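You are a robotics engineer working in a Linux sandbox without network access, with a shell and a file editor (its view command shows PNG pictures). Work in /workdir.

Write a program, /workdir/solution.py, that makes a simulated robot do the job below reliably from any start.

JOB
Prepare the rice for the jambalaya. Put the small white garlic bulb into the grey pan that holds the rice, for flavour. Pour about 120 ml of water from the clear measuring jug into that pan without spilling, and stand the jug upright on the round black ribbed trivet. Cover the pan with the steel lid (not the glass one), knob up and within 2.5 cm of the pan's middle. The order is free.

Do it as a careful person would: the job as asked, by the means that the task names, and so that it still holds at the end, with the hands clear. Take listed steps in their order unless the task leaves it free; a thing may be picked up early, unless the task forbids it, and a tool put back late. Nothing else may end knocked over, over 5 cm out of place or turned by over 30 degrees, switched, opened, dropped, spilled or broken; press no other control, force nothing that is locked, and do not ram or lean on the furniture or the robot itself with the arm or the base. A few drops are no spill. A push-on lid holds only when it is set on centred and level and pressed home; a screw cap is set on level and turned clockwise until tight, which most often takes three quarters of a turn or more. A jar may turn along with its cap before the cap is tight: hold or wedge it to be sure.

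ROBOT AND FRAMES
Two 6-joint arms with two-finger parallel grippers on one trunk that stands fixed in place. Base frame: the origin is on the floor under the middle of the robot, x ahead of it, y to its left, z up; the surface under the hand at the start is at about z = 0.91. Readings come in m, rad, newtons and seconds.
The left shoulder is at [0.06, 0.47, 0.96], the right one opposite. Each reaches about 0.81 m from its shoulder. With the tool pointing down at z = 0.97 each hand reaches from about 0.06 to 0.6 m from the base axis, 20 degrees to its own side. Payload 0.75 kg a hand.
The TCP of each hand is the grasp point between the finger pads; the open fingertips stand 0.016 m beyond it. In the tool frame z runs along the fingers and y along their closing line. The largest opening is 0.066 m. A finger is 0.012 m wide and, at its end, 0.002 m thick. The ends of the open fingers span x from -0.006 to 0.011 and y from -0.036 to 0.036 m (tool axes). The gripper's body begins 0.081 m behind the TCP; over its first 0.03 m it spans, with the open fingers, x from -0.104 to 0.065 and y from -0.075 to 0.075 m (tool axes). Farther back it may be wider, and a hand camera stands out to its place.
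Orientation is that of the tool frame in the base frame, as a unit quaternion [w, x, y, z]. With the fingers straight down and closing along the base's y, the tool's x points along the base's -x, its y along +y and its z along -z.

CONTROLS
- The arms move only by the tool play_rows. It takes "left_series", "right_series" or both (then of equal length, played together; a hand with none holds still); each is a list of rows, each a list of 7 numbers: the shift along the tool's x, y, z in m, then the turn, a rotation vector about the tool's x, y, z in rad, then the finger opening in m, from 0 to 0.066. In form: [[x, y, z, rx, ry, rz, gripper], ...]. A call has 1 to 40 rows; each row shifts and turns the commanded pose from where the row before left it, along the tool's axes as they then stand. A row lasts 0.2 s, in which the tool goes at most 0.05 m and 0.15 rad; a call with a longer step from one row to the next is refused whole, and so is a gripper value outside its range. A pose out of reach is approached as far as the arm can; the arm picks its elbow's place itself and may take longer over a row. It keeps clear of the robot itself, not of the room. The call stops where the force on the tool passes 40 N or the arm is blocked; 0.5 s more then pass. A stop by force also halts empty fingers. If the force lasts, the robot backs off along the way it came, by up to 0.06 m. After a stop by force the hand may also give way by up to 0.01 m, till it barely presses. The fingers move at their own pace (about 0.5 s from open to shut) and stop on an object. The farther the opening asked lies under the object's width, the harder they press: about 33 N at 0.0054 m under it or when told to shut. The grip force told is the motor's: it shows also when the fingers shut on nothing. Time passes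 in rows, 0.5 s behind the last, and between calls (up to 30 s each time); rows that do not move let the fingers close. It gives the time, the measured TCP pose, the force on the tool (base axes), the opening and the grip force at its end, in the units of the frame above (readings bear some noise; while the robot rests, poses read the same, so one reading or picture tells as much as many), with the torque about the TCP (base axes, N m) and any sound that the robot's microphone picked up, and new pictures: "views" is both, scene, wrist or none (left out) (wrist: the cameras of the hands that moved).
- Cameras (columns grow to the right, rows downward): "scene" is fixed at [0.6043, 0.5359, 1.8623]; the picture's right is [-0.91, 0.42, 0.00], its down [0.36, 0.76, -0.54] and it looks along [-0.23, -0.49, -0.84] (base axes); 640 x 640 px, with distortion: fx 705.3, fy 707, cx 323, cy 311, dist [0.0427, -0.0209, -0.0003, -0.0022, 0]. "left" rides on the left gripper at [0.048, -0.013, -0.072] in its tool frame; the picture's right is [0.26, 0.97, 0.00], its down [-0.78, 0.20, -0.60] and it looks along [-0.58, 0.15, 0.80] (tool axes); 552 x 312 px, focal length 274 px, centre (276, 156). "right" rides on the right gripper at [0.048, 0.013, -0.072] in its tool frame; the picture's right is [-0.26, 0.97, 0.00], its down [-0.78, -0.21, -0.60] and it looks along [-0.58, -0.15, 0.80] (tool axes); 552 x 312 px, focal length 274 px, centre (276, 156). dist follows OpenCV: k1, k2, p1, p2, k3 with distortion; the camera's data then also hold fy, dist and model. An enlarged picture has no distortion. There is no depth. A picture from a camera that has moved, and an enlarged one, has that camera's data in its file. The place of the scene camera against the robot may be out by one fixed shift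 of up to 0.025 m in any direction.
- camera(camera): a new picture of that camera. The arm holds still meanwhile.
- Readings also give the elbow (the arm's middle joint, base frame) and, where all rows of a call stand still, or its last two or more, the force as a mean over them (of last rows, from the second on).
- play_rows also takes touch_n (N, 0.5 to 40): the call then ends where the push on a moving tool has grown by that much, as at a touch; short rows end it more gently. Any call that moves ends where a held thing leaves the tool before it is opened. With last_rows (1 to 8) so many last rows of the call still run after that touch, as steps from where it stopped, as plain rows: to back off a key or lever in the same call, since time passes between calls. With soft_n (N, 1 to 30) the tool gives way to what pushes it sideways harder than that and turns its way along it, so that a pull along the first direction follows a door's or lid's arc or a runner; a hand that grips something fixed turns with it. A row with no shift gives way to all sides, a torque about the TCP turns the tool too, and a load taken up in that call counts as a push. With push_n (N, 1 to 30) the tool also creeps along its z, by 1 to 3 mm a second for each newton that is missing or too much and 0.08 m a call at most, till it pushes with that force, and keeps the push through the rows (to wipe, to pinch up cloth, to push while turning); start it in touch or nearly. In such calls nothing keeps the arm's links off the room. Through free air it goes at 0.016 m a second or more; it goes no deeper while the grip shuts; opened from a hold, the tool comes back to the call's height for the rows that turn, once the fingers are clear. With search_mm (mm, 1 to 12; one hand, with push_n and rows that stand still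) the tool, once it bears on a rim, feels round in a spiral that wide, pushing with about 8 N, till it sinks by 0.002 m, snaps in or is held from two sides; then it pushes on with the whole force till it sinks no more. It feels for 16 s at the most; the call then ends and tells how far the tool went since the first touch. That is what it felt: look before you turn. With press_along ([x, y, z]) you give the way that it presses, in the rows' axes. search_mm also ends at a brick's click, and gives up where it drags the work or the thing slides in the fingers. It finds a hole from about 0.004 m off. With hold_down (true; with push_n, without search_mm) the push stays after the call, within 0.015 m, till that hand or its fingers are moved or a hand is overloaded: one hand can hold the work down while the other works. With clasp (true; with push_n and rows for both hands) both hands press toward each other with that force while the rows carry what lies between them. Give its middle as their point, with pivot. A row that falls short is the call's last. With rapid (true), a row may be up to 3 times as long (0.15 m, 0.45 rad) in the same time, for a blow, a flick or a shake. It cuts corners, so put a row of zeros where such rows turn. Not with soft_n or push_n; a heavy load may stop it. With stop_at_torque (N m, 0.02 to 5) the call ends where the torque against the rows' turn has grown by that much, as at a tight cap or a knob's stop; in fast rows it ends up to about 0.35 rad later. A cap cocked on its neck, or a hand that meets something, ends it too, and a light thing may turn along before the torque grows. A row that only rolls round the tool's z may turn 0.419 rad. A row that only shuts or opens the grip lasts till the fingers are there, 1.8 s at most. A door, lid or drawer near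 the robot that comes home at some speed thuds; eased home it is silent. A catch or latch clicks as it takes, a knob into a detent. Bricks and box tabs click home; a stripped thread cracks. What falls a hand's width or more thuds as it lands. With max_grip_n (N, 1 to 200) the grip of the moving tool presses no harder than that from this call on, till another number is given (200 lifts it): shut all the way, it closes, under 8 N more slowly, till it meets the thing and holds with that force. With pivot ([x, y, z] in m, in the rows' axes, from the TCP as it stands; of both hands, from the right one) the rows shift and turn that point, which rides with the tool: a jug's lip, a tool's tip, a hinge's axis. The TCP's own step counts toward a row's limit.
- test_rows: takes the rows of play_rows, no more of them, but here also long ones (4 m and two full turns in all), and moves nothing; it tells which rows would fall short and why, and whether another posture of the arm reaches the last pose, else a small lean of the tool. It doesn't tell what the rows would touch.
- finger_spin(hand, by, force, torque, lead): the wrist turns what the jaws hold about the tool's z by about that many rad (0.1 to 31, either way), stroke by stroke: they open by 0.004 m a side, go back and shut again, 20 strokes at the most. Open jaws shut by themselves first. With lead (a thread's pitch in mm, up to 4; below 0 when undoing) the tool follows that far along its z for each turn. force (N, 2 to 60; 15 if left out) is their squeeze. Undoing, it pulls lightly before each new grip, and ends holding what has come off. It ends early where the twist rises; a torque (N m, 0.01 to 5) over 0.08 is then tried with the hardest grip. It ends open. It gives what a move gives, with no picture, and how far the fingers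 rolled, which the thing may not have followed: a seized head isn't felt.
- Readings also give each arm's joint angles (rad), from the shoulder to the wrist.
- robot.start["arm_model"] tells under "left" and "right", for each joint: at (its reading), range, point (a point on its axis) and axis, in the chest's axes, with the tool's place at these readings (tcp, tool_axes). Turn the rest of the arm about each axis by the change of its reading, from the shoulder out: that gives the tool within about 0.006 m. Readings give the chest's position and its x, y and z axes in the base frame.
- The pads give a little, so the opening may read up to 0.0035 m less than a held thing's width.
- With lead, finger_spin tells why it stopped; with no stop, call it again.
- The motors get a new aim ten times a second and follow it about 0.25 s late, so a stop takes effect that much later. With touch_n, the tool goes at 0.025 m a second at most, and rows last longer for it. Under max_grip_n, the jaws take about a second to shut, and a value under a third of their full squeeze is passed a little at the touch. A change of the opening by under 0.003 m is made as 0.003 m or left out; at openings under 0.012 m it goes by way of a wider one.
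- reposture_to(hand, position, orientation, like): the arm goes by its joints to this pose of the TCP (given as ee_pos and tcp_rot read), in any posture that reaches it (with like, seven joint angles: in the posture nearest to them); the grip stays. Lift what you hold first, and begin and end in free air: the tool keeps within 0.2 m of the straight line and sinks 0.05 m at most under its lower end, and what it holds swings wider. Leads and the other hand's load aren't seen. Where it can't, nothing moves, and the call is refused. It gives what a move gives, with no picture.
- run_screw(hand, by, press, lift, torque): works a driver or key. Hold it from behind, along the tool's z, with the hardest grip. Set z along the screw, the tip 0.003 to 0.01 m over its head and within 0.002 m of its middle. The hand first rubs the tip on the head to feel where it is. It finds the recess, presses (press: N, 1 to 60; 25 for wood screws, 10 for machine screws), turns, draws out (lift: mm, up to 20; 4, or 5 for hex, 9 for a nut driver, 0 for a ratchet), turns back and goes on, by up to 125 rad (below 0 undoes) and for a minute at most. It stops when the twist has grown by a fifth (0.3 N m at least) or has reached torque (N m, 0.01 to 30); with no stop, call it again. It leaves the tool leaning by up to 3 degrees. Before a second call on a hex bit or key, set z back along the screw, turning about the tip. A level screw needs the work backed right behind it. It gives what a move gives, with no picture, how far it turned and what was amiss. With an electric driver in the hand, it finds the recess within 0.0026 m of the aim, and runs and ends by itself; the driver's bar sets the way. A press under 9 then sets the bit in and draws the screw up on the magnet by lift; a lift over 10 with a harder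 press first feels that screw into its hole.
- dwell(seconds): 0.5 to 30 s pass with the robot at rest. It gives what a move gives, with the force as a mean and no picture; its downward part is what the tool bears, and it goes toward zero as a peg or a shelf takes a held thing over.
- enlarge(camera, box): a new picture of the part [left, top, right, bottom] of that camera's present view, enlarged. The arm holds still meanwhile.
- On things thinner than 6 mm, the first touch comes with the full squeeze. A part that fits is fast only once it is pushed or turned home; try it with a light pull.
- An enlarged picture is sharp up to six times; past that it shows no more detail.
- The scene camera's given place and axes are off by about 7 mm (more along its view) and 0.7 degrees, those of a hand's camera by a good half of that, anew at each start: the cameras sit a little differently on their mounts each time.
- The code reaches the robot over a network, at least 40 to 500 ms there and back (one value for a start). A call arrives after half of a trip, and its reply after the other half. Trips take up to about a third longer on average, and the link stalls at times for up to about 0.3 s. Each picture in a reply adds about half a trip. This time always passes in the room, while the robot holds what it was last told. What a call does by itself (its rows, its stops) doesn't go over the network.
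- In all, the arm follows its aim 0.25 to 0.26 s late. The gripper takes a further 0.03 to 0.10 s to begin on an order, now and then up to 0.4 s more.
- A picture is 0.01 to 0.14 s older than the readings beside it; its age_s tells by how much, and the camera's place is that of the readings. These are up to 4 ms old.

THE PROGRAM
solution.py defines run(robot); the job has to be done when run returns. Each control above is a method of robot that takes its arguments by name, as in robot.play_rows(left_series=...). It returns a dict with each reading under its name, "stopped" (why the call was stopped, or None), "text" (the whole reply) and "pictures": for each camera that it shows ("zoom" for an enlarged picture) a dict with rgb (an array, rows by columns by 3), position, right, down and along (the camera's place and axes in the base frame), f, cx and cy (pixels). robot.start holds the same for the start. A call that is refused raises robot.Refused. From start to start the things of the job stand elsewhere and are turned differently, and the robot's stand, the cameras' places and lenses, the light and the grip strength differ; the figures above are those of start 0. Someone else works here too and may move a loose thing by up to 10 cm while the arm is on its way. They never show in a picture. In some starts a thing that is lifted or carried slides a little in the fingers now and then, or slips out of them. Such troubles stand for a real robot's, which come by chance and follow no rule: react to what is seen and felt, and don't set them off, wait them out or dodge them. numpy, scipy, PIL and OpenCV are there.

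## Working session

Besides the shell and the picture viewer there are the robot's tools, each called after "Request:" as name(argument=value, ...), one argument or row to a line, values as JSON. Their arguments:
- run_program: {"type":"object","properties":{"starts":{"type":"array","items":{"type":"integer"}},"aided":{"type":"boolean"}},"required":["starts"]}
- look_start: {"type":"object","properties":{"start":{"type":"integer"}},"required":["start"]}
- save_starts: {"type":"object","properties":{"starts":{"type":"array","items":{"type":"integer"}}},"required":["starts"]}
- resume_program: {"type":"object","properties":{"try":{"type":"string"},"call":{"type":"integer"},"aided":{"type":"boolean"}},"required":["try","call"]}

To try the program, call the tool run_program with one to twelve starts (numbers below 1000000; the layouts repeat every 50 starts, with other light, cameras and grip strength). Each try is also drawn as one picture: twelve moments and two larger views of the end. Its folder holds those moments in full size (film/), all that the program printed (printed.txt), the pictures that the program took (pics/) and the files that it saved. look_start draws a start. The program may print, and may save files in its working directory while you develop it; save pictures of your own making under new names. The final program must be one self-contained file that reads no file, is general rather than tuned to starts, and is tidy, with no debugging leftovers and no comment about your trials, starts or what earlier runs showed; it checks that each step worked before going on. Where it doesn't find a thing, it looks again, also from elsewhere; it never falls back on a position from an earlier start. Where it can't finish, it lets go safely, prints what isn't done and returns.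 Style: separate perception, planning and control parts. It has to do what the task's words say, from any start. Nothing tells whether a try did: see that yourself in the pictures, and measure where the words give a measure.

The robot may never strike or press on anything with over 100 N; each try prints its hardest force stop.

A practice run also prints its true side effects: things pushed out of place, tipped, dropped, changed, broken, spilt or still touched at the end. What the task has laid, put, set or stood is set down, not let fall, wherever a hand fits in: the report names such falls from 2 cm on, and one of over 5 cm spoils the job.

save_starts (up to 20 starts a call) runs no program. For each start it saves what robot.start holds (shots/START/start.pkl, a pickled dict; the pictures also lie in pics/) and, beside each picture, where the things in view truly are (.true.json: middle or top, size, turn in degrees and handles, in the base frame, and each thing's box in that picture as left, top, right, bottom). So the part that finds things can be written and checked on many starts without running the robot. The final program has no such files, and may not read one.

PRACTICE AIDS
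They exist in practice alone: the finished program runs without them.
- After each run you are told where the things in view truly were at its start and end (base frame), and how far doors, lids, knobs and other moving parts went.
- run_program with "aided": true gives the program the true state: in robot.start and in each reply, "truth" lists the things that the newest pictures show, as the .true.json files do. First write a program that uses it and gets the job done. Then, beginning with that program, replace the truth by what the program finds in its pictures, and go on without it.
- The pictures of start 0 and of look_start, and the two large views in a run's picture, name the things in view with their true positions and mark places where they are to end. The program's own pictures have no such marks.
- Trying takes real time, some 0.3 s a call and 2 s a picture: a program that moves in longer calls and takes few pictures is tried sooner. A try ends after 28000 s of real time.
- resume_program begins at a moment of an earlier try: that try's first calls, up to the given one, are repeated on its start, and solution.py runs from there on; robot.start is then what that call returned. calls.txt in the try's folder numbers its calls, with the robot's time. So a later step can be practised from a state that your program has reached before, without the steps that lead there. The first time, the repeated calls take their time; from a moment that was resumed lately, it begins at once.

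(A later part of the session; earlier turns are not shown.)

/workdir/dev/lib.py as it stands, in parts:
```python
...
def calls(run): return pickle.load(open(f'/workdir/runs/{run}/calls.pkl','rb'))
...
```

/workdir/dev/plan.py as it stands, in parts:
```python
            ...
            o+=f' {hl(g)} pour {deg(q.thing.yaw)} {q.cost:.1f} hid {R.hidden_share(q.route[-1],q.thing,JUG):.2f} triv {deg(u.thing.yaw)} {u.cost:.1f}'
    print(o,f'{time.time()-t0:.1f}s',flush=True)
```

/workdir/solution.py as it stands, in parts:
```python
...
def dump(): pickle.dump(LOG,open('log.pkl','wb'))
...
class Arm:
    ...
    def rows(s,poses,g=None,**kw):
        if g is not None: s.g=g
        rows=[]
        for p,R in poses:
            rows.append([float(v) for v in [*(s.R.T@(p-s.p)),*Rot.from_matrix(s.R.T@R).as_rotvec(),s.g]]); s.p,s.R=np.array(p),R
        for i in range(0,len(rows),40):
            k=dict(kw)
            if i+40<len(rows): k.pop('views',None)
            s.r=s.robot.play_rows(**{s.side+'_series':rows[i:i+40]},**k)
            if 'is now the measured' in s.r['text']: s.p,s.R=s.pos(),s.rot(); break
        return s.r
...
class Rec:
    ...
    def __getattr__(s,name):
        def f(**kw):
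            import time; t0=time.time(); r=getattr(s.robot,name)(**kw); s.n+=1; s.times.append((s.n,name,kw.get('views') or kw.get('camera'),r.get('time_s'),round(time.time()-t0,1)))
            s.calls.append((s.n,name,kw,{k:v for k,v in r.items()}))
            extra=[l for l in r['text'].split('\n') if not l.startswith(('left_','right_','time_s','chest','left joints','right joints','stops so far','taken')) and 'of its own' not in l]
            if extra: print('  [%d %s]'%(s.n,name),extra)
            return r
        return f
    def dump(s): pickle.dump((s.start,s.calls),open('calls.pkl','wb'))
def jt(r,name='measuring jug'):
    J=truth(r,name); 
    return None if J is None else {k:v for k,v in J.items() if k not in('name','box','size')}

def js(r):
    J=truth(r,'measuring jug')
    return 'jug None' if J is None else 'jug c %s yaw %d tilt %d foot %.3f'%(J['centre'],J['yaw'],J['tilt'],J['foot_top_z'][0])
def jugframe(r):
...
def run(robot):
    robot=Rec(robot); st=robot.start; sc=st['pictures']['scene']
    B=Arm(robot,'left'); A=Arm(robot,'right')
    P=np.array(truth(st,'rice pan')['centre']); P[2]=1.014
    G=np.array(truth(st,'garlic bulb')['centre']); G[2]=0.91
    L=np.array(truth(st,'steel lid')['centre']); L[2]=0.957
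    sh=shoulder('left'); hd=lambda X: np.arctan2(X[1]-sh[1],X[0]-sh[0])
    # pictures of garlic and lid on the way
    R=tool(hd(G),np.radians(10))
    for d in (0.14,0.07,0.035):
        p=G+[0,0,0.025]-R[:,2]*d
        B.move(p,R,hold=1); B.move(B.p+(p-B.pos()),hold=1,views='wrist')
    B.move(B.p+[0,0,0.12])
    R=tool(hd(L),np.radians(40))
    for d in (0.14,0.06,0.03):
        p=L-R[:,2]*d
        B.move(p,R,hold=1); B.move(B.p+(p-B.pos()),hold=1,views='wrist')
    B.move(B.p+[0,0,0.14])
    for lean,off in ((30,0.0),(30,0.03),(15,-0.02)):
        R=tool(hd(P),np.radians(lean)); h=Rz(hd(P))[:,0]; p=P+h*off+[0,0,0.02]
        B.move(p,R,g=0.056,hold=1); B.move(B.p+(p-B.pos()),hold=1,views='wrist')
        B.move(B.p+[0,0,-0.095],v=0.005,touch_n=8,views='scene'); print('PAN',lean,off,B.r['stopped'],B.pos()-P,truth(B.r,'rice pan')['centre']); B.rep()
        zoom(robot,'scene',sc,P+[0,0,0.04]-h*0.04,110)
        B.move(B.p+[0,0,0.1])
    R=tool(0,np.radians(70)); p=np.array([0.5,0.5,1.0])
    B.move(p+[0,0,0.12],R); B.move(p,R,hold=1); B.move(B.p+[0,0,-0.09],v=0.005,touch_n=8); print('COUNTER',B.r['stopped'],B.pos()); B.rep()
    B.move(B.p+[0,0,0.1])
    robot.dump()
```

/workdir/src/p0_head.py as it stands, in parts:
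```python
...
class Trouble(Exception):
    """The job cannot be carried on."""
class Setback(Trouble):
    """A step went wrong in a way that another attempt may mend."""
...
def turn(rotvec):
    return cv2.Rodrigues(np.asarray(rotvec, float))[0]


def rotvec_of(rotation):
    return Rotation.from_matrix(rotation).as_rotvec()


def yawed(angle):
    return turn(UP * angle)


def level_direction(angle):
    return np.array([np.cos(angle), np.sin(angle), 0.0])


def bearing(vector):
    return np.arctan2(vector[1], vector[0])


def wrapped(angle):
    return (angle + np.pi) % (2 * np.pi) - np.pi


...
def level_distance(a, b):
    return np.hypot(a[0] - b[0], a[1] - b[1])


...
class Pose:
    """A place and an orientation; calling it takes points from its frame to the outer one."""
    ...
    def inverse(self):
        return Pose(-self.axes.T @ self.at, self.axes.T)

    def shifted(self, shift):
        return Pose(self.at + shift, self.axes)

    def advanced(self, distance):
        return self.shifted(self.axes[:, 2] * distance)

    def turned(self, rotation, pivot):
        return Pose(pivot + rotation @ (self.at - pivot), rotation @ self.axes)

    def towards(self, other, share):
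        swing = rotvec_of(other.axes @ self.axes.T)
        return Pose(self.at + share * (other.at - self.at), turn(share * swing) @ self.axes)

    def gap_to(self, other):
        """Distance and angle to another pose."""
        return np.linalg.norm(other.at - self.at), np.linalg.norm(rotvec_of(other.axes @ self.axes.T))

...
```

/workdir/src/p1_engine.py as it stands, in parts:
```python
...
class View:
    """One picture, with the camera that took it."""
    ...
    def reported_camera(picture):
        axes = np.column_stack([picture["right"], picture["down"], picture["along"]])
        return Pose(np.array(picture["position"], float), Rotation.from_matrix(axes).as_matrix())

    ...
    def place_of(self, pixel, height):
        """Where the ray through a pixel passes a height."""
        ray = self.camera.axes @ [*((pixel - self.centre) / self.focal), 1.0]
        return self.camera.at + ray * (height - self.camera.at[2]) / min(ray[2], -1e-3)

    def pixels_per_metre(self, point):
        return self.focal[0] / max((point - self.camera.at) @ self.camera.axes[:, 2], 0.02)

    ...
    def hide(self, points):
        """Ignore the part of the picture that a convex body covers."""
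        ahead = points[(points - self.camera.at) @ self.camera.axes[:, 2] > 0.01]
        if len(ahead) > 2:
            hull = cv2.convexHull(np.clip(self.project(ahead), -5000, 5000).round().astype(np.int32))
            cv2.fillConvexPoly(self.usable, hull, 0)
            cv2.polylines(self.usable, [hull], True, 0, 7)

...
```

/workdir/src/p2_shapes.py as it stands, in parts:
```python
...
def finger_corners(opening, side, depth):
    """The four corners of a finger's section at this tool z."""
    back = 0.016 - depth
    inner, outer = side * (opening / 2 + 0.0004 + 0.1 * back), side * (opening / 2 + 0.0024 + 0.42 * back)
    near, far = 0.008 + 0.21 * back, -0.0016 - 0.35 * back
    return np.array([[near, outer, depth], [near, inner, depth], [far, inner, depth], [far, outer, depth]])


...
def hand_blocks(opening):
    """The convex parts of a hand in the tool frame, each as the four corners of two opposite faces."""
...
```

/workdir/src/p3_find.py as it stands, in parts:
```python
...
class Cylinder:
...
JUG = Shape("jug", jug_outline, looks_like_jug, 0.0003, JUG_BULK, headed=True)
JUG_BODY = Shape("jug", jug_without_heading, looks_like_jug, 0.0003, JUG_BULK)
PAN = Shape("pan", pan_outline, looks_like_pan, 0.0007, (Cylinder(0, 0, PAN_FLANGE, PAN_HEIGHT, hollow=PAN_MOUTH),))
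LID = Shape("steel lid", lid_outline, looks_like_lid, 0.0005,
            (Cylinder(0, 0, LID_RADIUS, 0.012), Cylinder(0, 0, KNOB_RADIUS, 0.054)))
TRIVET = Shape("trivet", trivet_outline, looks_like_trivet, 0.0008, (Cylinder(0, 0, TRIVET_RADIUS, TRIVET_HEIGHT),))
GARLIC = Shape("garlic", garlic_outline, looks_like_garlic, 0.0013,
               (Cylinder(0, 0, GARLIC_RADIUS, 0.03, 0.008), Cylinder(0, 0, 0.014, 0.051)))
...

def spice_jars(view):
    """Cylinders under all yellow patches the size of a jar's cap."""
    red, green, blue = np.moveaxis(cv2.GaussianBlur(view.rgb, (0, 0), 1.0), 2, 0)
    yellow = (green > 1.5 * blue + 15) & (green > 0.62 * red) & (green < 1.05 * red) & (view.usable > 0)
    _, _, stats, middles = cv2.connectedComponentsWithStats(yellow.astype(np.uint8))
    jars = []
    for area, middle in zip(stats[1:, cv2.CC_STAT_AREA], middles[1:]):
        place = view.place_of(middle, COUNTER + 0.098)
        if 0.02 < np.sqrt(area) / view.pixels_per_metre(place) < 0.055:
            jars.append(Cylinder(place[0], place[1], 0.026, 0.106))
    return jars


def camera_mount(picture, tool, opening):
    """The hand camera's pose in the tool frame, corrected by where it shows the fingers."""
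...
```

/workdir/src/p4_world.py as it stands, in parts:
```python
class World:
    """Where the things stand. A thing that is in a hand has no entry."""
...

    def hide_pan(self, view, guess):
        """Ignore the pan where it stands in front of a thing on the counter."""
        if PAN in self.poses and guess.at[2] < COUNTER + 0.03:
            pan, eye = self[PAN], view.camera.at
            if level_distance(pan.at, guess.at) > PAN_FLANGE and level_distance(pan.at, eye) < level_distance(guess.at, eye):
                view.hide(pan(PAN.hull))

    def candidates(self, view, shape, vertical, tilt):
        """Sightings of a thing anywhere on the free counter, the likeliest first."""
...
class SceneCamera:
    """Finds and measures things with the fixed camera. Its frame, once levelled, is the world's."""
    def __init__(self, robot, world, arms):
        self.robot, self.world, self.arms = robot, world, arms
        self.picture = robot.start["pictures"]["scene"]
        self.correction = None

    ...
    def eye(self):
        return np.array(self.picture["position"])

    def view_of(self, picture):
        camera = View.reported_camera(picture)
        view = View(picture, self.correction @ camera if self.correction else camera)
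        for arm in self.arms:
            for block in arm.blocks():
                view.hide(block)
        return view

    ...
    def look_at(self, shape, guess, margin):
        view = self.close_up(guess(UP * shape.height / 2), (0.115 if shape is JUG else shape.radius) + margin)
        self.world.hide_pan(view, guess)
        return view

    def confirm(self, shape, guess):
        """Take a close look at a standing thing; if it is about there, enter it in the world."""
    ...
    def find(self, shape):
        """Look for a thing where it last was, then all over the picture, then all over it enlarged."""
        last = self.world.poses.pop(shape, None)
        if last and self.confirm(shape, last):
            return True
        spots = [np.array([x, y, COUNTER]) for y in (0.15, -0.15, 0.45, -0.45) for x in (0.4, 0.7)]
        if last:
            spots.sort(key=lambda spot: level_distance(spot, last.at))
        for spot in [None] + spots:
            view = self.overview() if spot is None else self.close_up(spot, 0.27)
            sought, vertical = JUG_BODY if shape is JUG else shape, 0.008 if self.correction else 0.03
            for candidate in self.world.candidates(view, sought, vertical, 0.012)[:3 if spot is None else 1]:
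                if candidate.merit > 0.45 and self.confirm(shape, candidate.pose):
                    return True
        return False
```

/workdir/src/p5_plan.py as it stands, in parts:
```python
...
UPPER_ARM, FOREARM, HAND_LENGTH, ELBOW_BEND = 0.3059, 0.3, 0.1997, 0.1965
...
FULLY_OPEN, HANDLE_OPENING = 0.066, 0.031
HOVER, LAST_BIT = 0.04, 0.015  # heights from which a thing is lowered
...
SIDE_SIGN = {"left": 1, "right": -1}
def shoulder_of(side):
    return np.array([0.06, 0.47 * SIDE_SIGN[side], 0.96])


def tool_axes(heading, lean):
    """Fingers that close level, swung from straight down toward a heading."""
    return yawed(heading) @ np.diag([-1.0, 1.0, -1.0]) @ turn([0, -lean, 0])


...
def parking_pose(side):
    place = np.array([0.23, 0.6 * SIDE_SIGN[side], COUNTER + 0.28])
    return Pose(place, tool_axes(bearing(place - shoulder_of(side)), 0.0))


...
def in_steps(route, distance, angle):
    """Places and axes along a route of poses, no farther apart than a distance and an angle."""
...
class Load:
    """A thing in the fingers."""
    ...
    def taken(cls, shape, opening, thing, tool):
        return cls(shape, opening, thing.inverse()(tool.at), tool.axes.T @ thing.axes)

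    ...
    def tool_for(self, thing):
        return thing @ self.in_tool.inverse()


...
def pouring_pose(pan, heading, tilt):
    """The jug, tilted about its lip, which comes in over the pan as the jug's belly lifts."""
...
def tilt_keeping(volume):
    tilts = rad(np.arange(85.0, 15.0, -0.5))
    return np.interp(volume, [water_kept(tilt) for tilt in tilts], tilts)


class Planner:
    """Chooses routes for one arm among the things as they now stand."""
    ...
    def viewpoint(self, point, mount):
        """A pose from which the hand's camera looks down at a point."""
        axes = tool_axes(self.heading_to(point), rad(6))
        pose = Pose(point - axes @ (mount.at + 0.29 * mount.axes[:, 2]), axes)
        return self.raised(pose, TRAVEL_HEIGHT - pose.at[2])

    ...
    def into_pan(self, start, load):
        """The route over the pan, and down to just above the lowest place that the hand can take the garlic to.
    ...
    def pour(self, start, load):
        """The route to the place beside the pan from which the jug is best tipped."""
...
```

```bash
cd /workdir; python3 - <<'E'
p='src/p3_find.py'; s=open(p).read()
s=s.replace('''def spice_jars(view):
    """Cylinders under all yellow patches the size of a jar's cap."""''','''def spice_jars(view):
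    """The places of all round yellow patches the size of a jar's cap."""''')
s=s.replace('''    for area, middle in zip(stats[1:, cv2.CC_STAT_AREA], middles[1:]):
        place = view.place_of(middle, COUNTER + 0.098)
        if 0.02 < np.sqrt(area) / view.pixels_per_metre(place) < 0.055:
            jars.append(Cylinder(place[0], place[1], 0.026, 0.106))''','''    for (_, _, width, height, area), middle in zip(stats[1:], middles[1:]):
        place = view.place_of(middle, COUNTER + 0.098)
        if 0.02 < np.sqrt(area) / view.pixels_per_metre(place) < 0.055 and area > 0.4 * max(width, height) ** 2:
            jars.append(place)''')
s=s.replace("(green > 1.5 * blue + 15) & (green > 0.62 * red)","(green > 1.5 * blue + 15) & (green > 0.66 * red)")
open(p,'w').write(s)
p='src/p4_world.py'; s=open(p).read()
s=s.replace("if candidate.merit > 0.45 and self.confirm","if self.confirm")
s=s.replace('''    def hide_pan(''','''    def note_jars(self, view, radius):
        for place in spice_jars(view):
            known = any(level_distance(place, [jar.x, jar.y]) < 0.05 for jar in self.clutter)
            if not known and all(level_distance(place, pose.at) > shape.radius + 0.03 for shape, pose in self.poses.items()):
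                self.clutter.append(Cylinder(place[0], place[1], radius, 0.106))

    def hide_pan(''')
open(p,'w').write(s)
p='src/p5_plan.py'; s=open(p).read()
s=s.replace('''    place = np.array([0.23, 0.6 * SIDE_SIGN[side], COUNTER + 0.28])
    return Pose(place, tool_axes(bearing(place - shoulder_of(side)), 0.0))''','''    return Pose(np.array([0.23, 0.58 * SIDE_SIGN[side], COUNTER + 0.27]), tool_axes(0.0, 0.0))''')
open(p,'w').write(s)
E
cat > src/p6_arm.py <<'E'


# ======================================================================================
# Control: one arm
# ======================================================================================

ROW_TIME, MOST_ROWS = 0.2, 40
BRISK, STEADY, GENTLE = (0.16, 0.6), (0.09, 0.4), (0.03, 0.2)  # speeds of shift and of turn


def eased(route, speed):
    """One pose for each row along a route, with a soft start and a soft end."""
    places, axes = in_steps(route, speed[0] * ROW_TIME / 4, speed[1] * ROW_TIME / 4)
    index, last, poses = 0, len(places) - 1, []
    while index < last:
        index += min(4, len(poses) + 1, max((last - index + 1) // 2, 1))
        poses.append(Pose(places[index], axes[index]))
    return poses


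class Arm:
    """Moves one hand by poses in the world.

    The motors' reading is off from the true pose by an offset and a twist, which sightings
    correct. The reading in turn trails the command, which lead makes up for.
    """

    def __init__(self, robot, side):
        self.robot, self.side = robot, side
        self.read(robot.start)
        self.command, self.opening = self.reading, FULLY_OPEN
        self.offset, self.twist = np.zeros(3), np.eye(3)
        self.lead = Pose(np.zeros(3), np.eye(3))
        self.load, self.grip_width = None, 0.0
        picture = robot.start["pictures"][side]
        self.reported_mount = self.reading.inverse() @ View.reported_camera(picture)
        self.mount = camera_mount(picture, self.reading, self.width)

    def read(self, reply):
        w, x, y, z = reply[f"{self.side}_tcp_rot"]
        self.reading = Pose(np.array(reply[f"{self.side}_ee_pos"]), Rotation.from_quat([x, y, z, w]).as_matrix())
        self.width = reply[f"{self.side}_gripper_width"]
        self.elbow = np.array(reply[f"{self.side}_elbow"])

    @property
    def tool(self):
        return Pose(self.reading.at + self.offset, self.reading.axes @ self.twist)

    def correct_to(self, tool):
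        self.offset, self.twist = tool.at - self.reading.at, self.reading.axes.T @ tool.axes

    def blocks(self):
        """Corners of the convex parts of hand and arm."""
        cube = 0.03 * np.array([[x, y, z] for x in (-1, 1) for y in (-1, 1) for z in (-1, 1)])
        joints = [self.tool.advanced(-HAND_LENGTH).at, self.elbow + self.offset, shoulder_of(self.side) + self.offset]
        return ([self.tool(block.reshape(-1, 3)) for block in hand_blocks(self.width)]
                + [np.concatenate([a + cube, b + cube]) for a, b in zip(joints, joints[1:])])

    def view(self):
        """A new picture from the hand's camera, without the fingers and what they hold."""
        picture = self.robot.camera(camera=self.side)["pictures"][self.side]
        self.reading = View.reported_camera(picture) @ self.reported_mount.inverse()
        view = View(picture, self.tool @ self.mount)
        for side in (1, -1):
            view.hide(self.tool(np.concatenate([finger_corners(self.width, side, z) for z in (0.016, -0.045, -0.07)])))
        if self.load:
            view.hide((self.tool @ self.load.in_tool)(self.load.shape.hull))
        return view

    def command_for(self, tool):
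        return Pose(tool.at - self.offset + self.lead.at, self.lead.axes @ tool.axes @ self.twist.T)

    def play(self, commands, **options):
        """Send one row for each commanded pose. Tells whether they all ran without a touch."""
        for first in range(0, len(commands), MOST_ROWS):
            rows, last = [], self.command
            for command in commands[first:first + MOST_ROWS]:
                step, last = last.inverse() @ command, command
                rows.append([*step.at.tolist(), *rotvec_of(step.axes).tolist(), self.opening])
            reply = self.robot.play_rows(**{f"{self.side}_series": rows}, **options)
            self.read(reply)
            stopped, fell_short = reply["stopped"], "is now the measured" in reply["text"]
            self.command = self.reading if stopped or fell_short else last
            if stopped and not fell_short:
                self.command = self.command_for(self.tool)
            if self.load and self.width < 0.4 * self.grip_width:
                name, self.load = self.load.shape.name, None
                raise Setback(f"the {name} slipped out of the fingers")
            if stopped and "touch_n" in options:
                return False
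            if stopped or fell_short:
                raise Setback(f"the {self.side} arm did not get through: {stopped or 'out of reach'}")
        return True

    def move(self, route, speed, rest=0, **options):
        commands = eased([self.command] + [self.command_for(pose) for pose in route], speed)
        return self.play(commands + commands[-1:] * rest, **options)

    def settle(self, goal, tolerance=0.002):
        """Lead the command on until the soft joints have brought the tool to the goal."""
        for _ in range(3):
            distance, angle = self.tool.gap_to(goal)
            if distance < tolerance and angle < 10 * tolerance:
                return
            shift = np.clip(self.lead.at + 0.9 * (goal.at - self.tool.at), -0.03, 0.03)
            swing = rotvec_of(self.lead.axes) + 0.9 * rotvec_of(goal.axes @ self.tool.axes.T)
            self.lead = Pose(shift, turn(np.clip(swing, -0.1, 0.1)))
            self.move([goal], GENTLE, rest=1)

    def go(self, route, speed, tolerance=0.002):
        self.move(route, speed, rest=1)
        self.settle(route[-1], tolerance)

    def set_fingers(self, opening):
        self.opening = opening
        self.play([self.command])

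    def grip(self, load, thinnest):
        self.set_fingers(0.0)
        if self.width < thinnest:
            self.set_fingers(load.opening)
            raise Setback(f"the fingers missed the {load.shape.name}")
        self.load, self.grip_width = load, self.width

    def release(self):
        opening, self.load = self.load.opening, None
        self.set_fingers(opening)
        self.play([self.command] * 2)
E
cat > src/p7_job.py <<'E'


# ======================================================================================
# The job
# ======================================================================================

WATER_WANTED, WATER_SHORTFALL, TRIAL_POUR = 120, 9, 65
ATTEMPTS = 5
WRIST_GIVE = rad(4)  # by about this much the full jug leans the hand over


class Job:
    def __init__(self, robot):
        self.robot, self.world = robot, World()
        self.left, self.right = Arm(robot, "left"), Arm(robot, "right")
        self.scene = SceneCamera(robot, self.world, [self.left, self.right])
        self.taken_from = {}
        self.water_at_first, self.water_now, self.tilt_bias = None, None, None

    def planner(self, arm):
        return Planner(arm.side, arm.offset, self.world, self.scene.eye)

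    @staticmethod
    def route_of(plan, purpose):
        if plan.cost == np.inf:
            raise Setback(f"there is no clear way to {purpose}")
        return plan.route[1:]

    # ---- looking

    def travel(self, arm, goal):
        arm.move(self.planner(arm).travel(arm.tool, goal).route[1:], BRISK, rest=1)

    def park(self, arm):
        if not arm.load and arm.tool.gap_to(parking_pose(arm.side))[0] > 0.05:
            self.travel(arm, parking_pose(arm.side))

    def look_down_at(self, arm, point):
        self.travel(arm, self.planner(arm).viewpoint(point, arm.mount))

    def search_with_hands(self, shape):
        for x, y in [(0.42, 0.15), (0.42, -0.2), (0.42, 0.38), (0.42, -0.4), (0.62, 0.2), (0.62, -0.25)]:
            arm = self.left if y > 0 else self.right
            if arm.load:
                continue
            self.look_down_at(arm, np.array([x, y, COUNTER]))
            view = arm.view()
            found = self.world.candidates(view, JUG_BODY if shape is JUG else shape, 0.025, 0.04)
            sighting = found[0] if found and found[0].merit > 0.62 else None
            if sighting and shape is JUG:
                sighting = with_heading(view, sighting.pose)
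            if sighting:
                self.world.poses[shape] = Pose(sighting.pose.at * [1, 1, 0] + UP * COUNTER, yawed(sighting.pose.yaw))
            self.park(arm)
            if sighting:
                self.scene.confirm(shape, self.world[shape])
                return True
        return False

    def find(self, shape):
        """Bring a thing's place up to date: by a close look, a wide one, or from the hands."""
        if shape in self.world.poses and self.scene.confirm(shape, self.world[shape]):
            return
        for arm in (self.left, self.right):
            self.park(arm)
        if not (self.scene.find(shape) or self.search_with_hands(shape)):
            raise Setback(f"the {shape.name} is nowhere to be seen")

    def align(self, arm, shape, across, tilt, anchor):
        """See a standing thing from the hand, and take any difference for an error of the arm."""
        known, view = self.world[shape], arm.view()
        self.world.hide_pan(view, known)
        sighting = locate(view, shape, known, across, min(across, 0.025), 0.002 if shape is GARLIC else tilt, least=0.35)
        if not sighting:
            raise Setback(f"the {shape.name} is not where it was")
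        seen = sighting.pose
        arm.correct_to(arm.tool.turned(known.axes @ seen.axes.T, seen(anchor)).shifted(known(anchor) - seen(anchor)))

    def measure_load(self, arm, tilt):
        """See the held thing with the scene camera, and correct the arm and the hold by that."""
        load = arm.load
        guess = arm.tool @ load.in_tool
        view = self.scene.look_at(load.shape, guess, 0.03)
        sighting = locate(view, load.shape, guess, 0.25 * tilt + 0.008, 0.25 * tilt + 0.005, tilt)
        if not sighting:
            return view, None
        arm.correct_to(Pose(sighting.pose(load.held_at), arm.tool.axes))
        load.axes = arm.tool.axes.T @ sighting.pose.axes
        return view, sighting.pose

    # ---- handling

    def pick(self, arm, shape, choose_grasp, opening, thinnest):
        self.find(shape)
        thing = self.world[shape]
        self.look_down_at(arm, thing(UP * shape.height / 2))
        self.align(arm, shape, 0.05, 0.06, UP * shape.height / 2)
        *way, near, grasp = self.route_of(choose_grasp(self.planner(arm), arm.tool), f"the {shape.name}")
        anchor = thing.inverse()(grasp.at)
        arm.opening = opening
        arm.go(way, BRISK, 0.004)
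        self.align(arm, shape, 0.022, 0.045, anchor)
        arm.go([near], STEADY, 0.003)
        self.align(arm, shape, 0.014, 0.02, anchor)
        arm.go([near], GENTLE)
        arm.go([grasp], GENTLE)
        self.align(arm, shape, 0.01, 0.01, anchor)
        arm.settle(grasp, 0.003)
        arm.grip(Load.taken(shape, opening, thing, arm.tool), thinnest)
        self.taken_from[shape] = self.world.poses.pop(shape)
        arm.move([grasp.shifted(UP * 0.025)], GENTLE, rest=1)

    def hold_at(self, arm, goal):
        """Bring the held thing to a pose as the scene camera sees it; gives the last view and pose."""
        for tilt in (0.06, 0.025, 0.025):
            view, seen = self.measure_load(arm, tilt)
            if not seen:
                break
            distance, angle = seen.gap_to(goal)
            if distance < 0.004 and angle < rad(2):
                break
            arm.go([arm.load.tool_for(goal)], GENTLE)
        else:
            view, seen = self.measure_load(arm, 0.025)
        return view, seen

    def still_there(self, shape):
        before = self.world[shape]
        if not self.scene.confirm(shape, before) or level_distance(before.at, self.world[shape].at) > 0.008:
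            raise Setback(f"the {shape.name} is not where it was")

    def set_down(self, arm, seat, support=None):
        shape = arm.load.shape
        plan = self.planner(arm).set_down(arm.tool, arm.load, seat)
        arm.go(self.route_of(plan, f"the place for the {shape.name}"), STEADY, 0.005)
        _, seen = self.hold_at(arm, plan.thing)
        seated = plan.thing.shifted(-UP * HOVER)
        if seen:
            arm.move([arm.load.tool_for(seated.shifted(-UP * 0.004))], GENTLE, rest=2)
            for extra in (0.009, 0.015):
                _, seen = self.measure_load(arm, 0.035)
                if not seen or seen.at[2] - seat[2] < 0.004:
                    break
                arm.move([arm.tool.shifted(-UP * extra)], GENTLE, rest=2)
        else:
            arm.move([arm.load.tool_for(seated.shifted(-UP * 0.02))], GENTLE, touch_n=7)
        arm.release()
        self.world.poses[shape] = seated
        self.back_off(arm)

    def back_off(self, arm):
        away = arm.tool.advanced(-0.06)
        arm.move([away], (0.05, 0.2))

    # ---- the steps

    def survey(self):
        for arm in (self.left, self.right):
            self.park(arm)
        for shape in (PAN, LID, TRIVET, JUG, GARLIC):
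            if shape not in self.world.poses:
                self.find(shape)
        self.world.note_jars(self.scene.view_of(self.scene.picture), 0.027)
        self.world.note_jars(self.right.view(), 0.04)

    def add_garlic(self):
        arm = self.left
        if not arm.load:
            self.pick(arm, GARLIC, Planner.garlic_grasp, FULLY_OPEN, 0.03)
        self.find(PAN)
        *way, entry, bottom = self.route_of(self.planner(arm).into_pan(arm.tool, arm.load), "the pan")
        arm.go([*way, entry], (0.12, 0.6), 0.006)
        self.align(arm, PAN, 0.04, 0.06, UP * PAN_HEIGHT)
        halfway = entry.towards(bottom, 0.5)
        arm.go([halfway], GENTLE)
        self.align(arm, PAN, 0.012, 0.02, UP * PAN_HEIGHT)
        arm.go([bottom], GENTLE)
        arm.move([bottom.shifted(-UP * (LAST_BIT + 0.006))], GENTLE, touch_n=6)
        arm.release()
        arm.move([bottom, entry], (0.05, 0.3), rest=1)
        arm.view()
        self.park(arm)

    def tip(self, heading, tilt):
        """Tip the jug over the pan, hold it till the stream has died down, and right it."""
        arm = self.right

        def sweep(begin, end):
            tilts = np.linspace(begin, end, int(abs(end - begin) / rad(4)) + 2)[1:]
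            return [arm.load.tool_for(pouring_pose(self.world[PAN], heading, each)) for each in tilts]

        dry = min(tilt_keeping(self.water_now), tilt) - rad(9)
        arm.go(sweep(0.0, dry), (0.07, rad(13)), 0.004)
        try:
            self.still_there(PAN)
            arm.move(sweep(dry, tilt), (0.03, rad(4)), rest=15)
            reached = (arm.tool @ arm.load.in_tool).tilt
        finally:
            if arm.load:
                arm.move(sweep((arm.tool @ arm.load.in_tool).tilt, 0.0), (0.07, rad(14)), rest=4)
        return reached

    def add_water(self):
        arm = self.right
        if not arm.load:
            self.pick(arm, JUG, Planner.jug_grasp, HANDLE_OPENING, 0.003)
            arm.load.axes = arm.load.axes @ turn([0, -WRIST_GIVE, 0])
        self.find(PAN)
        plan = self.planner(arm).pour(arm.tool, arm.load)
        arm.go(self.route_of(plan, "the side of the pan"), STEADY, 0.005)
        aimed = None
        for _ in range(6):
            view, jug = self.hold_at(arm, plan.thing)
            if not jug:
                raise Setback("the jug in the hand cannot be made out")
            volume, _ = water_in(view, jug, 50, 750)
            if self.water_at_first is None:
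                self.water_at_first = volume
            if aimed and self.water_now - volume > 12:
                self.tilt_bias = tilt_keeping(volume) - aimed
            self.water_now = volume
            missing = WATER_WANTED - (self.water_at_first - volume)
            print(f"Water in the pan: {WATER_WANTED - missing:.0f} ml")
            if missing < WATER_SHORTFALL:
                return
            if self.tilt_bias is not None:
                aimed = tilt_keeping(volume - missing) - self.tilt_bias
            else:
                aimed = aimed + rad(2.5) if aimed else tilt_keeping(volume - min(missing, TRIAL_POUR)) - rad(1)
            self.tip(plan.thing.yaw, aimed)
        raise Trouble("too little water came out of the jug")

    def stand_jug(self):
        arm = self.right
        if not arm.load:
            self.pick(arm, JUG, Planner.jug_grasp, HANDLE_OPENING, 0.003)
        self.find(TRIVET)
        self.set_down(arm, self.world.jug_seat)
        self.park(arm)
        self.check_seated(JUG, self.world.jug_seat, 0.035)

    def cover_pan(self):
        arm = self.left
        if not arm.load:
            self.pick(arm, LID, Planner.lid_grasp, FULLY_OPEN, 0.015)
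        self.find(PAN)
        self.set_down(arm, self.world.lid_seat)
        self.park(arm)
        self.check_seated(LID, self.world.lid_seat, 0.015)

    def check_seated(self, shape, seat, tolerance):
        if not self.scene.confirm(shape, self.world[shape]):
            raise Setback(f"the {shape.name} is not where it was set down")
        pose = self.world[shape]
        if level_distance(pose.at, seat) > tolerance or pose.tilt > rad(8):
            raise Setback(f"the {shape.name} does not sit well")

    def recover(self):
        for arm in (self.left, self.right):
            if not arm.load and arm.tool.gap_to(parking_pose(arm.side))[0] > 0.05:
                if arm.opening == 0:
                    arm.set_fingers(HANDLE_OPENING if arm is self.right else FULLY_OPEN)
                self.back_off(arm)
                self.park(arm)

    def attempt(self, step):
        for _ in range(ATTEMPTS - 1):
            try:
                return step()
            except Setback as setback:
                print(f"Trying again, because {setback}.")
                self.recover()
        return step()


def run(robot):
    job = Job(robot)
    steps = [("find the things", job.survey), ("put the garlic into the pan", job.add_garlic),
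             ("pour the water", job.add_water), ("stand the jug on the trivet", job.stand_jug),
             ("cover the pan", job.cover_pan)]
    for number, (_, step) in enumerate(steps):
        try:
            job.attempt(step)
        except (Trouble, robot.Refused) as trouble:
            print(f"Stopping, because {trouble}. Not done: " + ", ".join(name for name, _ in steps[number:]) + ".")
            return
    print("Done.")
E
cat > dev/wrap.py <<'E'


# ---------------- development wrapper
import pickle, time, traceback
np.set_printoptions(precision=4, suppress=True, linewidth=200)
_TN={'pan':'rice pan','steel lid':'steel lid','trivet':'trivet','garlic':'garlic bulb','jug':'measuring jug'}
class _Rec:
    def __init__(s,robot): s.robot=robot; s.start=robot.start; s.Refused=robot.Refused; s.n=0; s.calls=[]; s.fits=[]; s.T={}; s.t=0; s.note(robot.start); s.f=open('log.txt','w')
    def note(s,r):
        seen=set()
        for t in r.get('truth',[]):
            if 'centre' in t and t['name'] not in seen: s.T[t['name']]=t; seen.add(t['name'])
        s.t=r.get('time_s',s.t)
    def log(s,*a): print(f'[{s.n} {s.t:.0f}s]',*a,file=s.f,flush=True)
    def __getattr__(s,name):
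        def f(**kw):
            t0=time.time(); r=getattr(s.robot,name)(**kw); s.n+=1; s.note(r); s.calls.append((s.n,name,kw,dict(r),time.time()-t0))
            extra=[l for l in r['text'].split('\n') if not l.startswith(('left_','right_','time_s','chest','left joints','right joints','stops so far','taken')) and 'of its own' not in l]
            if extra: s.log(name,extra)
            return r
        return f
def _true(name):
    t=_R.T.get(_TN[name])
    if t is None: return None
    c=np.array(t['centre'],float); c[2]=t['foot_top_z'][0]; a=rad(t['yaw'])
    if name=='jug': c=c-0.013*level_direction(a)
    return Pose(c,yawed(a)),t['tilt']
_mm=lambda v:np.round(np.asarray(v)*1000).astype(int).tolist()
_locate=locate
def locate(view,shape,guess,across,vertical,tilt,least=0.45):
    t0=time.time(); s=_locate(view,shape,guess,across,vertical,tilt,0.0); who=traceback.extract_stack(limit=2)[0].name
    _R.fits.append(dict(n=_R.n,who=who,shape=[k for k in('JUG','JUG_BODY','PAN','LID','TRIVET','GARLIC') if globals()[k] is shape][0],cam=(view.camera.at,view.camera.axes),usable=view.usable>0,guess=(guess.at,guess.axes),args=(across,vertical,tilt,least),pose=s and (s.pose.at,s.pose.axes),merit=s and s.merit,truth=_R.T.get(_TN[shape.name])))
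    if s is None: _R.log(who,shape.name,'NONE'); return None
    tr=_true(shape.name); h=UP*shape.height/2
    _R.log(who,shape.name,f'merit {s.merit:.2f} shown {s.shown:.2f}{" REJECTED" if s.merit<=least else ""} shift',_mm(s.pose(h)-guess(h)),'turn',np.degrees(rotvec_of(s.pose.axes@guess.axes.T)).round(1),f'tilt {np.degrees(s.pose.tilt):.1f}',('vs true',_mm(s.pose.at-tr[0].at),tr[1]) if tr and who!='align' else '',f'{time.time()-t0:.1f}s')
    return s if s.merit>least else None
_wh=with_heading
def with_heading(view,body,least=0.45):
    s=_wh(view,body,0.0); tr=_true('jug')
    _R.log('heading',s and f'merit {s.merit:.2f} yaw {np.degrees(s.pose.yaw):.1f}',tr and f'true {np.degrees(tr[0].yaw):.0f}')
    return s if s and s.merit>least else None
_wi=water_in
def water_in(view,jug,least,most):
    r=_wi(view,jug,least,most); _R.log('water %.1f standout %.2f'%r); return r
def _traced(cls,name,after):
    f=getattr(cls,name)
    def g(self,*a,**k):
        try: r=f(self,*a,**k)
        except Exception as e: _R.log(name,'raised',repr(e)); raise
        _R.log(name,after(self,a,r)); return r
    setattr(cls,name,g)
_traced(Arm,'settle',lambda s,a,r:f'{s.side} left {_mm(a[0].at-s.tool.at)} {np.degrees(s.tool.gap_to(a[0])[1]):.1f}deg lead {_mm(s.lead.at)} {np.degrees(rotvec_of(s.lead.axes)).round(1)} offset {_mm(s.offset)} twist {np.degrees(rotvec_of(s.twist)).round(1)}')
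_traced(Arm,'grip',lambda s,a,r:f'{a[0].shape.name} width {s.width} truth {_R.T.get(_TN[a[0].shape.name],{}).get("centre")}')
_traced(Arm,'release',lambda s,a,r:f'width {s.width} tool {s.tool.at}')
_traced(Job,'tip',lambda s,a,r:f'aimed {np.degrees(a[1]):.2f} reached {np.degrees(r):.2f}')
_ro=Job.route_of
def _route_of(plan,purpose):
    g=plan.route[-1] if plan.route else None
    _R.log('plan',purpose,f'{plan.cost:.2f}',g and f'{g.at} heading {np.degrees(wrapped(bearing(g.axes[:,1])-np.pi/2)):.0f} lean {np.degrees(np.arccos(-g.axes[2,2])):.0f}'); return _ro(plan,purpose)
Job.route_of=staticmethod(_route_of)
_print=print
def print(*a,**k):
    _print(*a,**k)
    if 'file' not in k: _R.log('PRINT',*a)
_run=run
def run(robot):
    global _R
    _R=_Rec(robot)
    try: (_MAIN if '_MAIN' in globals() else _run)(_R)
    except Exception: print(traceback.format_exc())
    finally: pickle.dump((_R.start,_R.calls,_R.fits),open('calls.pkl','wb'))
E
cat > dev/nopour.py <<'E'
WATER_WANTED=0
ATTEMPTS=2
E
cat > build.sh <<'E'
#!/bin/sh
# build.sh            -> final solution.py ; build.sh dev [extra files] -> with logging wrapper
cd /workdir
if [ "$1" = dev ]; then shift; cat src/p*.py dev/wrap.py "$@" > solution.py; else cat src/p*.py > solution.py; fi
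python3 -c "import ast;ast.parse(open('/workdir/solution.py').read())"
E
chmod +x build.sh; ./build.sh dev dev/nopour.py
```

```text
(no output)
```

Request:
run_program(
  starts=[0,27,7,15],
  aided=true,
)

```text
start 0: the program ran to its end; ended at 65 s after 42 calls; force stops 0; side effects: none; picture: runs/013_start0/film.png
truly, at the start (base frame, m): garlic bulb middle [0.419, 0.234, 0.936], turned 19.0 degrees; rice pan middle [0.514, -0.023, 0.962], turned 19.0 degrees; measuring jug middle [0.374, -0.356, 0.982], turned -111.0 degrees; trivet top [0.573, -0.296, 0.928], turned -92.0 degrees; steel lid middle [0.601, 0.253, 0.937], turned -112.0 degrees; rice pan rim top [0.514, -0.023, 1.014], turned 19.0 degrees; lid middle [0.44, -0.58, 1.004], turned 90.0 degrees; lid middle [0.41, -0.65, 1.004], turned 90.0 degrees; oregano jar middle [0.44, -0.58, 0.96], turned 90.0 degrees; paprika jar middle [0.41, -0.65, 0.96], turned 90.0 degrees; salt shaker middle [0.43, -0.72, 0.954], turned 90.0 degrees; pepper mill middle [0.38, -0.8, 1.0], turned 90.0 degrees; trivet middle [0.573, -0.296, 0.919], turned -92.0 degrees; onion middle [0.4, 0.84, 0.949], turned 90.0 degrees
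truly, at the end (base frame, m): garlic bulb middle [0.419, 0.234, 0.936], turned 19.0 degrees; rice pan middle [0.514, -0.023, 0.962], turned 19.0 degrees; measuring jug middle [0.374, -0.356, 0.982], turned -111.0 degrees; trivet top [0.573, -0.296, 0.928], turned -92.0 degrees; steel lid middle [0.601, 0.253, 0.937], turned -112.0 degrees; rice pan rim top [0.514, -0.023, 1.014], turned 19.0 degrees; lid middle [0.41, -0.65, 1.004], turned 90.0 degrees; lid middle [0.44, -0.58, 1.004], turned 90.0 degrees; paprika jar middle [0.41, -0.65, 0.96], turned 90.0 degrees; oregano jar middle [0.44, -0.58, 0.96], turned 90.0 degrees; pepper mill middle [0.38, -0.8, 1.0], turned 90.0 degrees; salt shaker middle [0.43, -0.72, 0.954], turned 90.0 degrees; lid middle [0.4, -0.9, 1.087], turned 90.0 degrees; hot sauce bottle middle [0.4, -0.9, 1.001], turned 90.0 degrees
Trying again, because the garlic is not where it was.
Stopping, because the garlic is not where it was. Not done: put the garlic into the pan, pour the water, stand the jug on the trivet, cover the pan.

start 27: the program ran to its end; ended at 47 s after 36 calls; force stops 0; side effects: garlic is still touched; picture: runs/013_start27/film.png
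truly, at the start (base frame, m): garlic bulb middle [0.473, 0.257, 0.936], turned 131.0 degrees; rice pan middle [0.599, 0.013, 0.962], turned -170.0 degrees; measuring jug middle [0.496, -0.243, 0.982], turned 71.0 degrees; trivet top [0.69, -0.24, 0.928], turned 90.0 degrees; steel lid middle [0.66, 0.27, 0.937], turned 76.0 degrees; rice pan rim top [0.599, 0.013, 1.014], turned -170.0 degrees; lid middle [0.51, -0.6, 1.004], turned 90.0 degrees; lid middle [0.54, -0.53, 1.004], turned 90.0 degrees; paprika jar middle [0.51, -0.6, 0.96], turned 90.0 degrees; oregano jar middle [0.54, -0.53, 0.96], turned 90.0 degrees; salt shaker middle [0.53, -0.67, 0.954], turned 90.0 degrees; pepper mill middle [0.48, -0.75, 1.0], turned 90.0 degrees
truly, at the end (base frame, m): garlic bulb middle [0.595, 0.011, 1.031], turned -99.0 degrees; rice pan middle [0.599, 0.013, 0.962], turned -170.0 degrees; measuring jug middle [0.496, -0.243, 0.982], turned 71.0 degrees; trivet top [0.69, -0.24, 0.928], turned 90.0 degrees; steel lid middle [0.66, 0.27, 0.937], turned 76.0 degrees; rice pan rim top [0.599, 0.013, 1.014], turned -170.0 degrees; trivet middle [0.69, -0.24, 0.919], turned 90.0 degrees; lid middle [0.51, -0.6, 1.004], turned 90.0 degrees; lid middle [0.54, -0.53, 1.004], turned 90.0 degrees; pepper mill middle [0.48, -0.75, 1.0], turned 90.0 degrees; paprika jar middle [0.51, -0.6, 0.96], turned 90.0 degrees; oregano jar middle [0.54, -0.53, 0.96], turned 90.0 degrees; salt shaker middle [0.53, -0.67, 0.954], turned 90.0 degrees; hot sauce bottle middle [0.5, -0.85, 1.001], turned 90.0 degrees
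Trying again, because the pan is not where it was.
Stopping, because there is no clear way to the pan. Not done: put the garlic into the pan, pour the water, stand the jug on the trivet, cover the pan.

start 7: the program ran to its end; ended at 26 s after 21 calls; force stops 0; side effects: none; picture: runs/013_start7/film.png
truly, at the start (base frame, m): garlic bulb middle [0.492, 0.266, 0.936], turned 78.0 degrees; rice pan middle [0.418, 0.061, 0.962], turned -1.0 degrees; measuring jug middle [0.366, -0.268, 0.982], turned -82.0 degrees; trivet top [0.569, -0.189, 0.928], turned 179.0 degrees; steel lid middle [0.715, 0.285, 0.937], turned 112.0 degrees; rice pan rim top [0.418, 0.061, 1.014], turned -1.0 degrees; lid middle [0.41, -0.55, 1.004], turned 90.0 degrees; lid middle [0.44, -0.48, 1.004], turned 90.0 degrees; paprika jar middle [0.41, -0.55, 0.96], turned 90.0 degrees; oregano jar middle [0.44, -0.48, 0.96], turned 90.0 degrees; salt shaker middle [0.43, -0.62, 0.954], turned 90.0 degrees; pepper mill middle [0.38, -0.7, 1.0], turned 90.0 degrees; hot sauce bottle middle [0.4, -0.8, 1.001], turned 90.0 degrees; glass lid middle [0.665, -0.57, 0.949], turned 115.0 degrees
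truly, at the end (base frame, m): garlic bulb middle [0.492, 0.266, 0.936], turned 78.0 degrees; rice pan middle [0.418, 0.061, 0.962], turned -1.0 degrees; measuring jug middle [0.366, -0.268, 0.982], turned -82.0 degrees; trivet top [0.569, -0.189, 0.928], turned 179.0 degrees; steel lid middle [0.715, 0.285, 0.937], turned 112.0 degrees; rice pan rim top [0.418, 0.061, 1.014], turned -1.0 degrees; lid middle [0.41, -0.55, 1.004], turned 90.0 degrees; pepper mill middle [0.38, -0.7, 1.0], turned 90.0 degrees; lid middle [0.44, -0.48, 1.004], turned 90.0 degrees; paprika jar middle [0.41, -0.55, 0.96], turned 90.0 degrees; salt shaker middle [0.43, -0.62, 0.954], turned 90.0 degrees; oregano jar middle [0.44, -0.48, 0.96], turned 90.0 degrees; hot sauce bottle middle [0.4, -0.8, 1.001], turned 90.0 degrees
Trying again, because the garlic is not where it was.
Stopping, because the garlic is not where it was. Not done: put the garlic into the pan, pour the water, stand the jug on the trivet, cover the pan.

start 15: the program ran to its end; ended at 49 s after 36 calls; force stops 0; side effects: garlic is still touched; picture: runs/013_start15/film.png
truly, at the start (base frame, m): garlic bulb middle [0.532, 0.237, 0.936], turned -34.0 degrees; rice pan middle [0.424, 0.011, 0.962], turned -164.0 degrees; measuring jug middle [0.441, -0.242, 0.982], turned 107.0 degrees; trivet top [0.64, -0.24, 0.928], turned 90.0 degrees; steel lid middle [0.738, 0.159, 0.937], turned 106.0 degrees; rice pan rim top [0.424, 0.011, 1.014], turned -164.0 degrees; lid middle [0.49, -0.53, 1.004], turned 90.0 degrees; lid middle [0.46, -0.6, 1.004], turned 90.0 degrees; oregano jar middle [0.49, -0.53, 0.96], turned 90.0 degrees; paprika jar middle [0.46, -0.6, 0.96], turned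 90.0 degrees; salt shaker middle [0.48, -0.67, 0.954], turned 90.0 degrees; pepper mill middle [0.43, -0.75, 1.0], turned 90.0 degrees; hot sauce bottle middle [0.45, -0.85, 1.001], turned 90.0 degrees
truly, at the end (base frame, m): garlic bulb middle [0.422, 0.047, 1.049], turned -55.0 degrees; rice pan middle [0.424, 0.011, 0.962], turned -164.0 degrees; measuring jug middle [0.441, -0.242, 0.982], turned 107.0 degrees; trivet top [0.64, -0.24, 0.928], turned 90.0 degrees; steel lid middle [0.738, 0.159, 0.937], turned 106.0 degrees; rice pan rim top [0.424, 0.011, 1.014], turned -164.0 degrees; lid middle [0.46, -0.6, 1.004], turned 90.0 degrees; lid middle [0.49, -0.53, 1.004], turned 90.0 degrees; paprika jar middle [0.46, -0.6, 0.96], turned 90.0 degrees; pepper mill middle [0.43, -0.75, 1.0], turned 90.0 degrees; oregano jar middle [0.49, -0.53, 0.96], turned 90.0 degrees; salt shaker middle [0.48, -0.67, 0.954], turned 90.0 degrees; trivet middle [0.64, -0.24, 0.919], turned 90.0 degrees
Trying again, because the pan is not where it was.
Stopping, because the pan is not where it was. Not done: put the garlic into the pan, pour the water, stand the jug on the trivet, cover the pan.
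```

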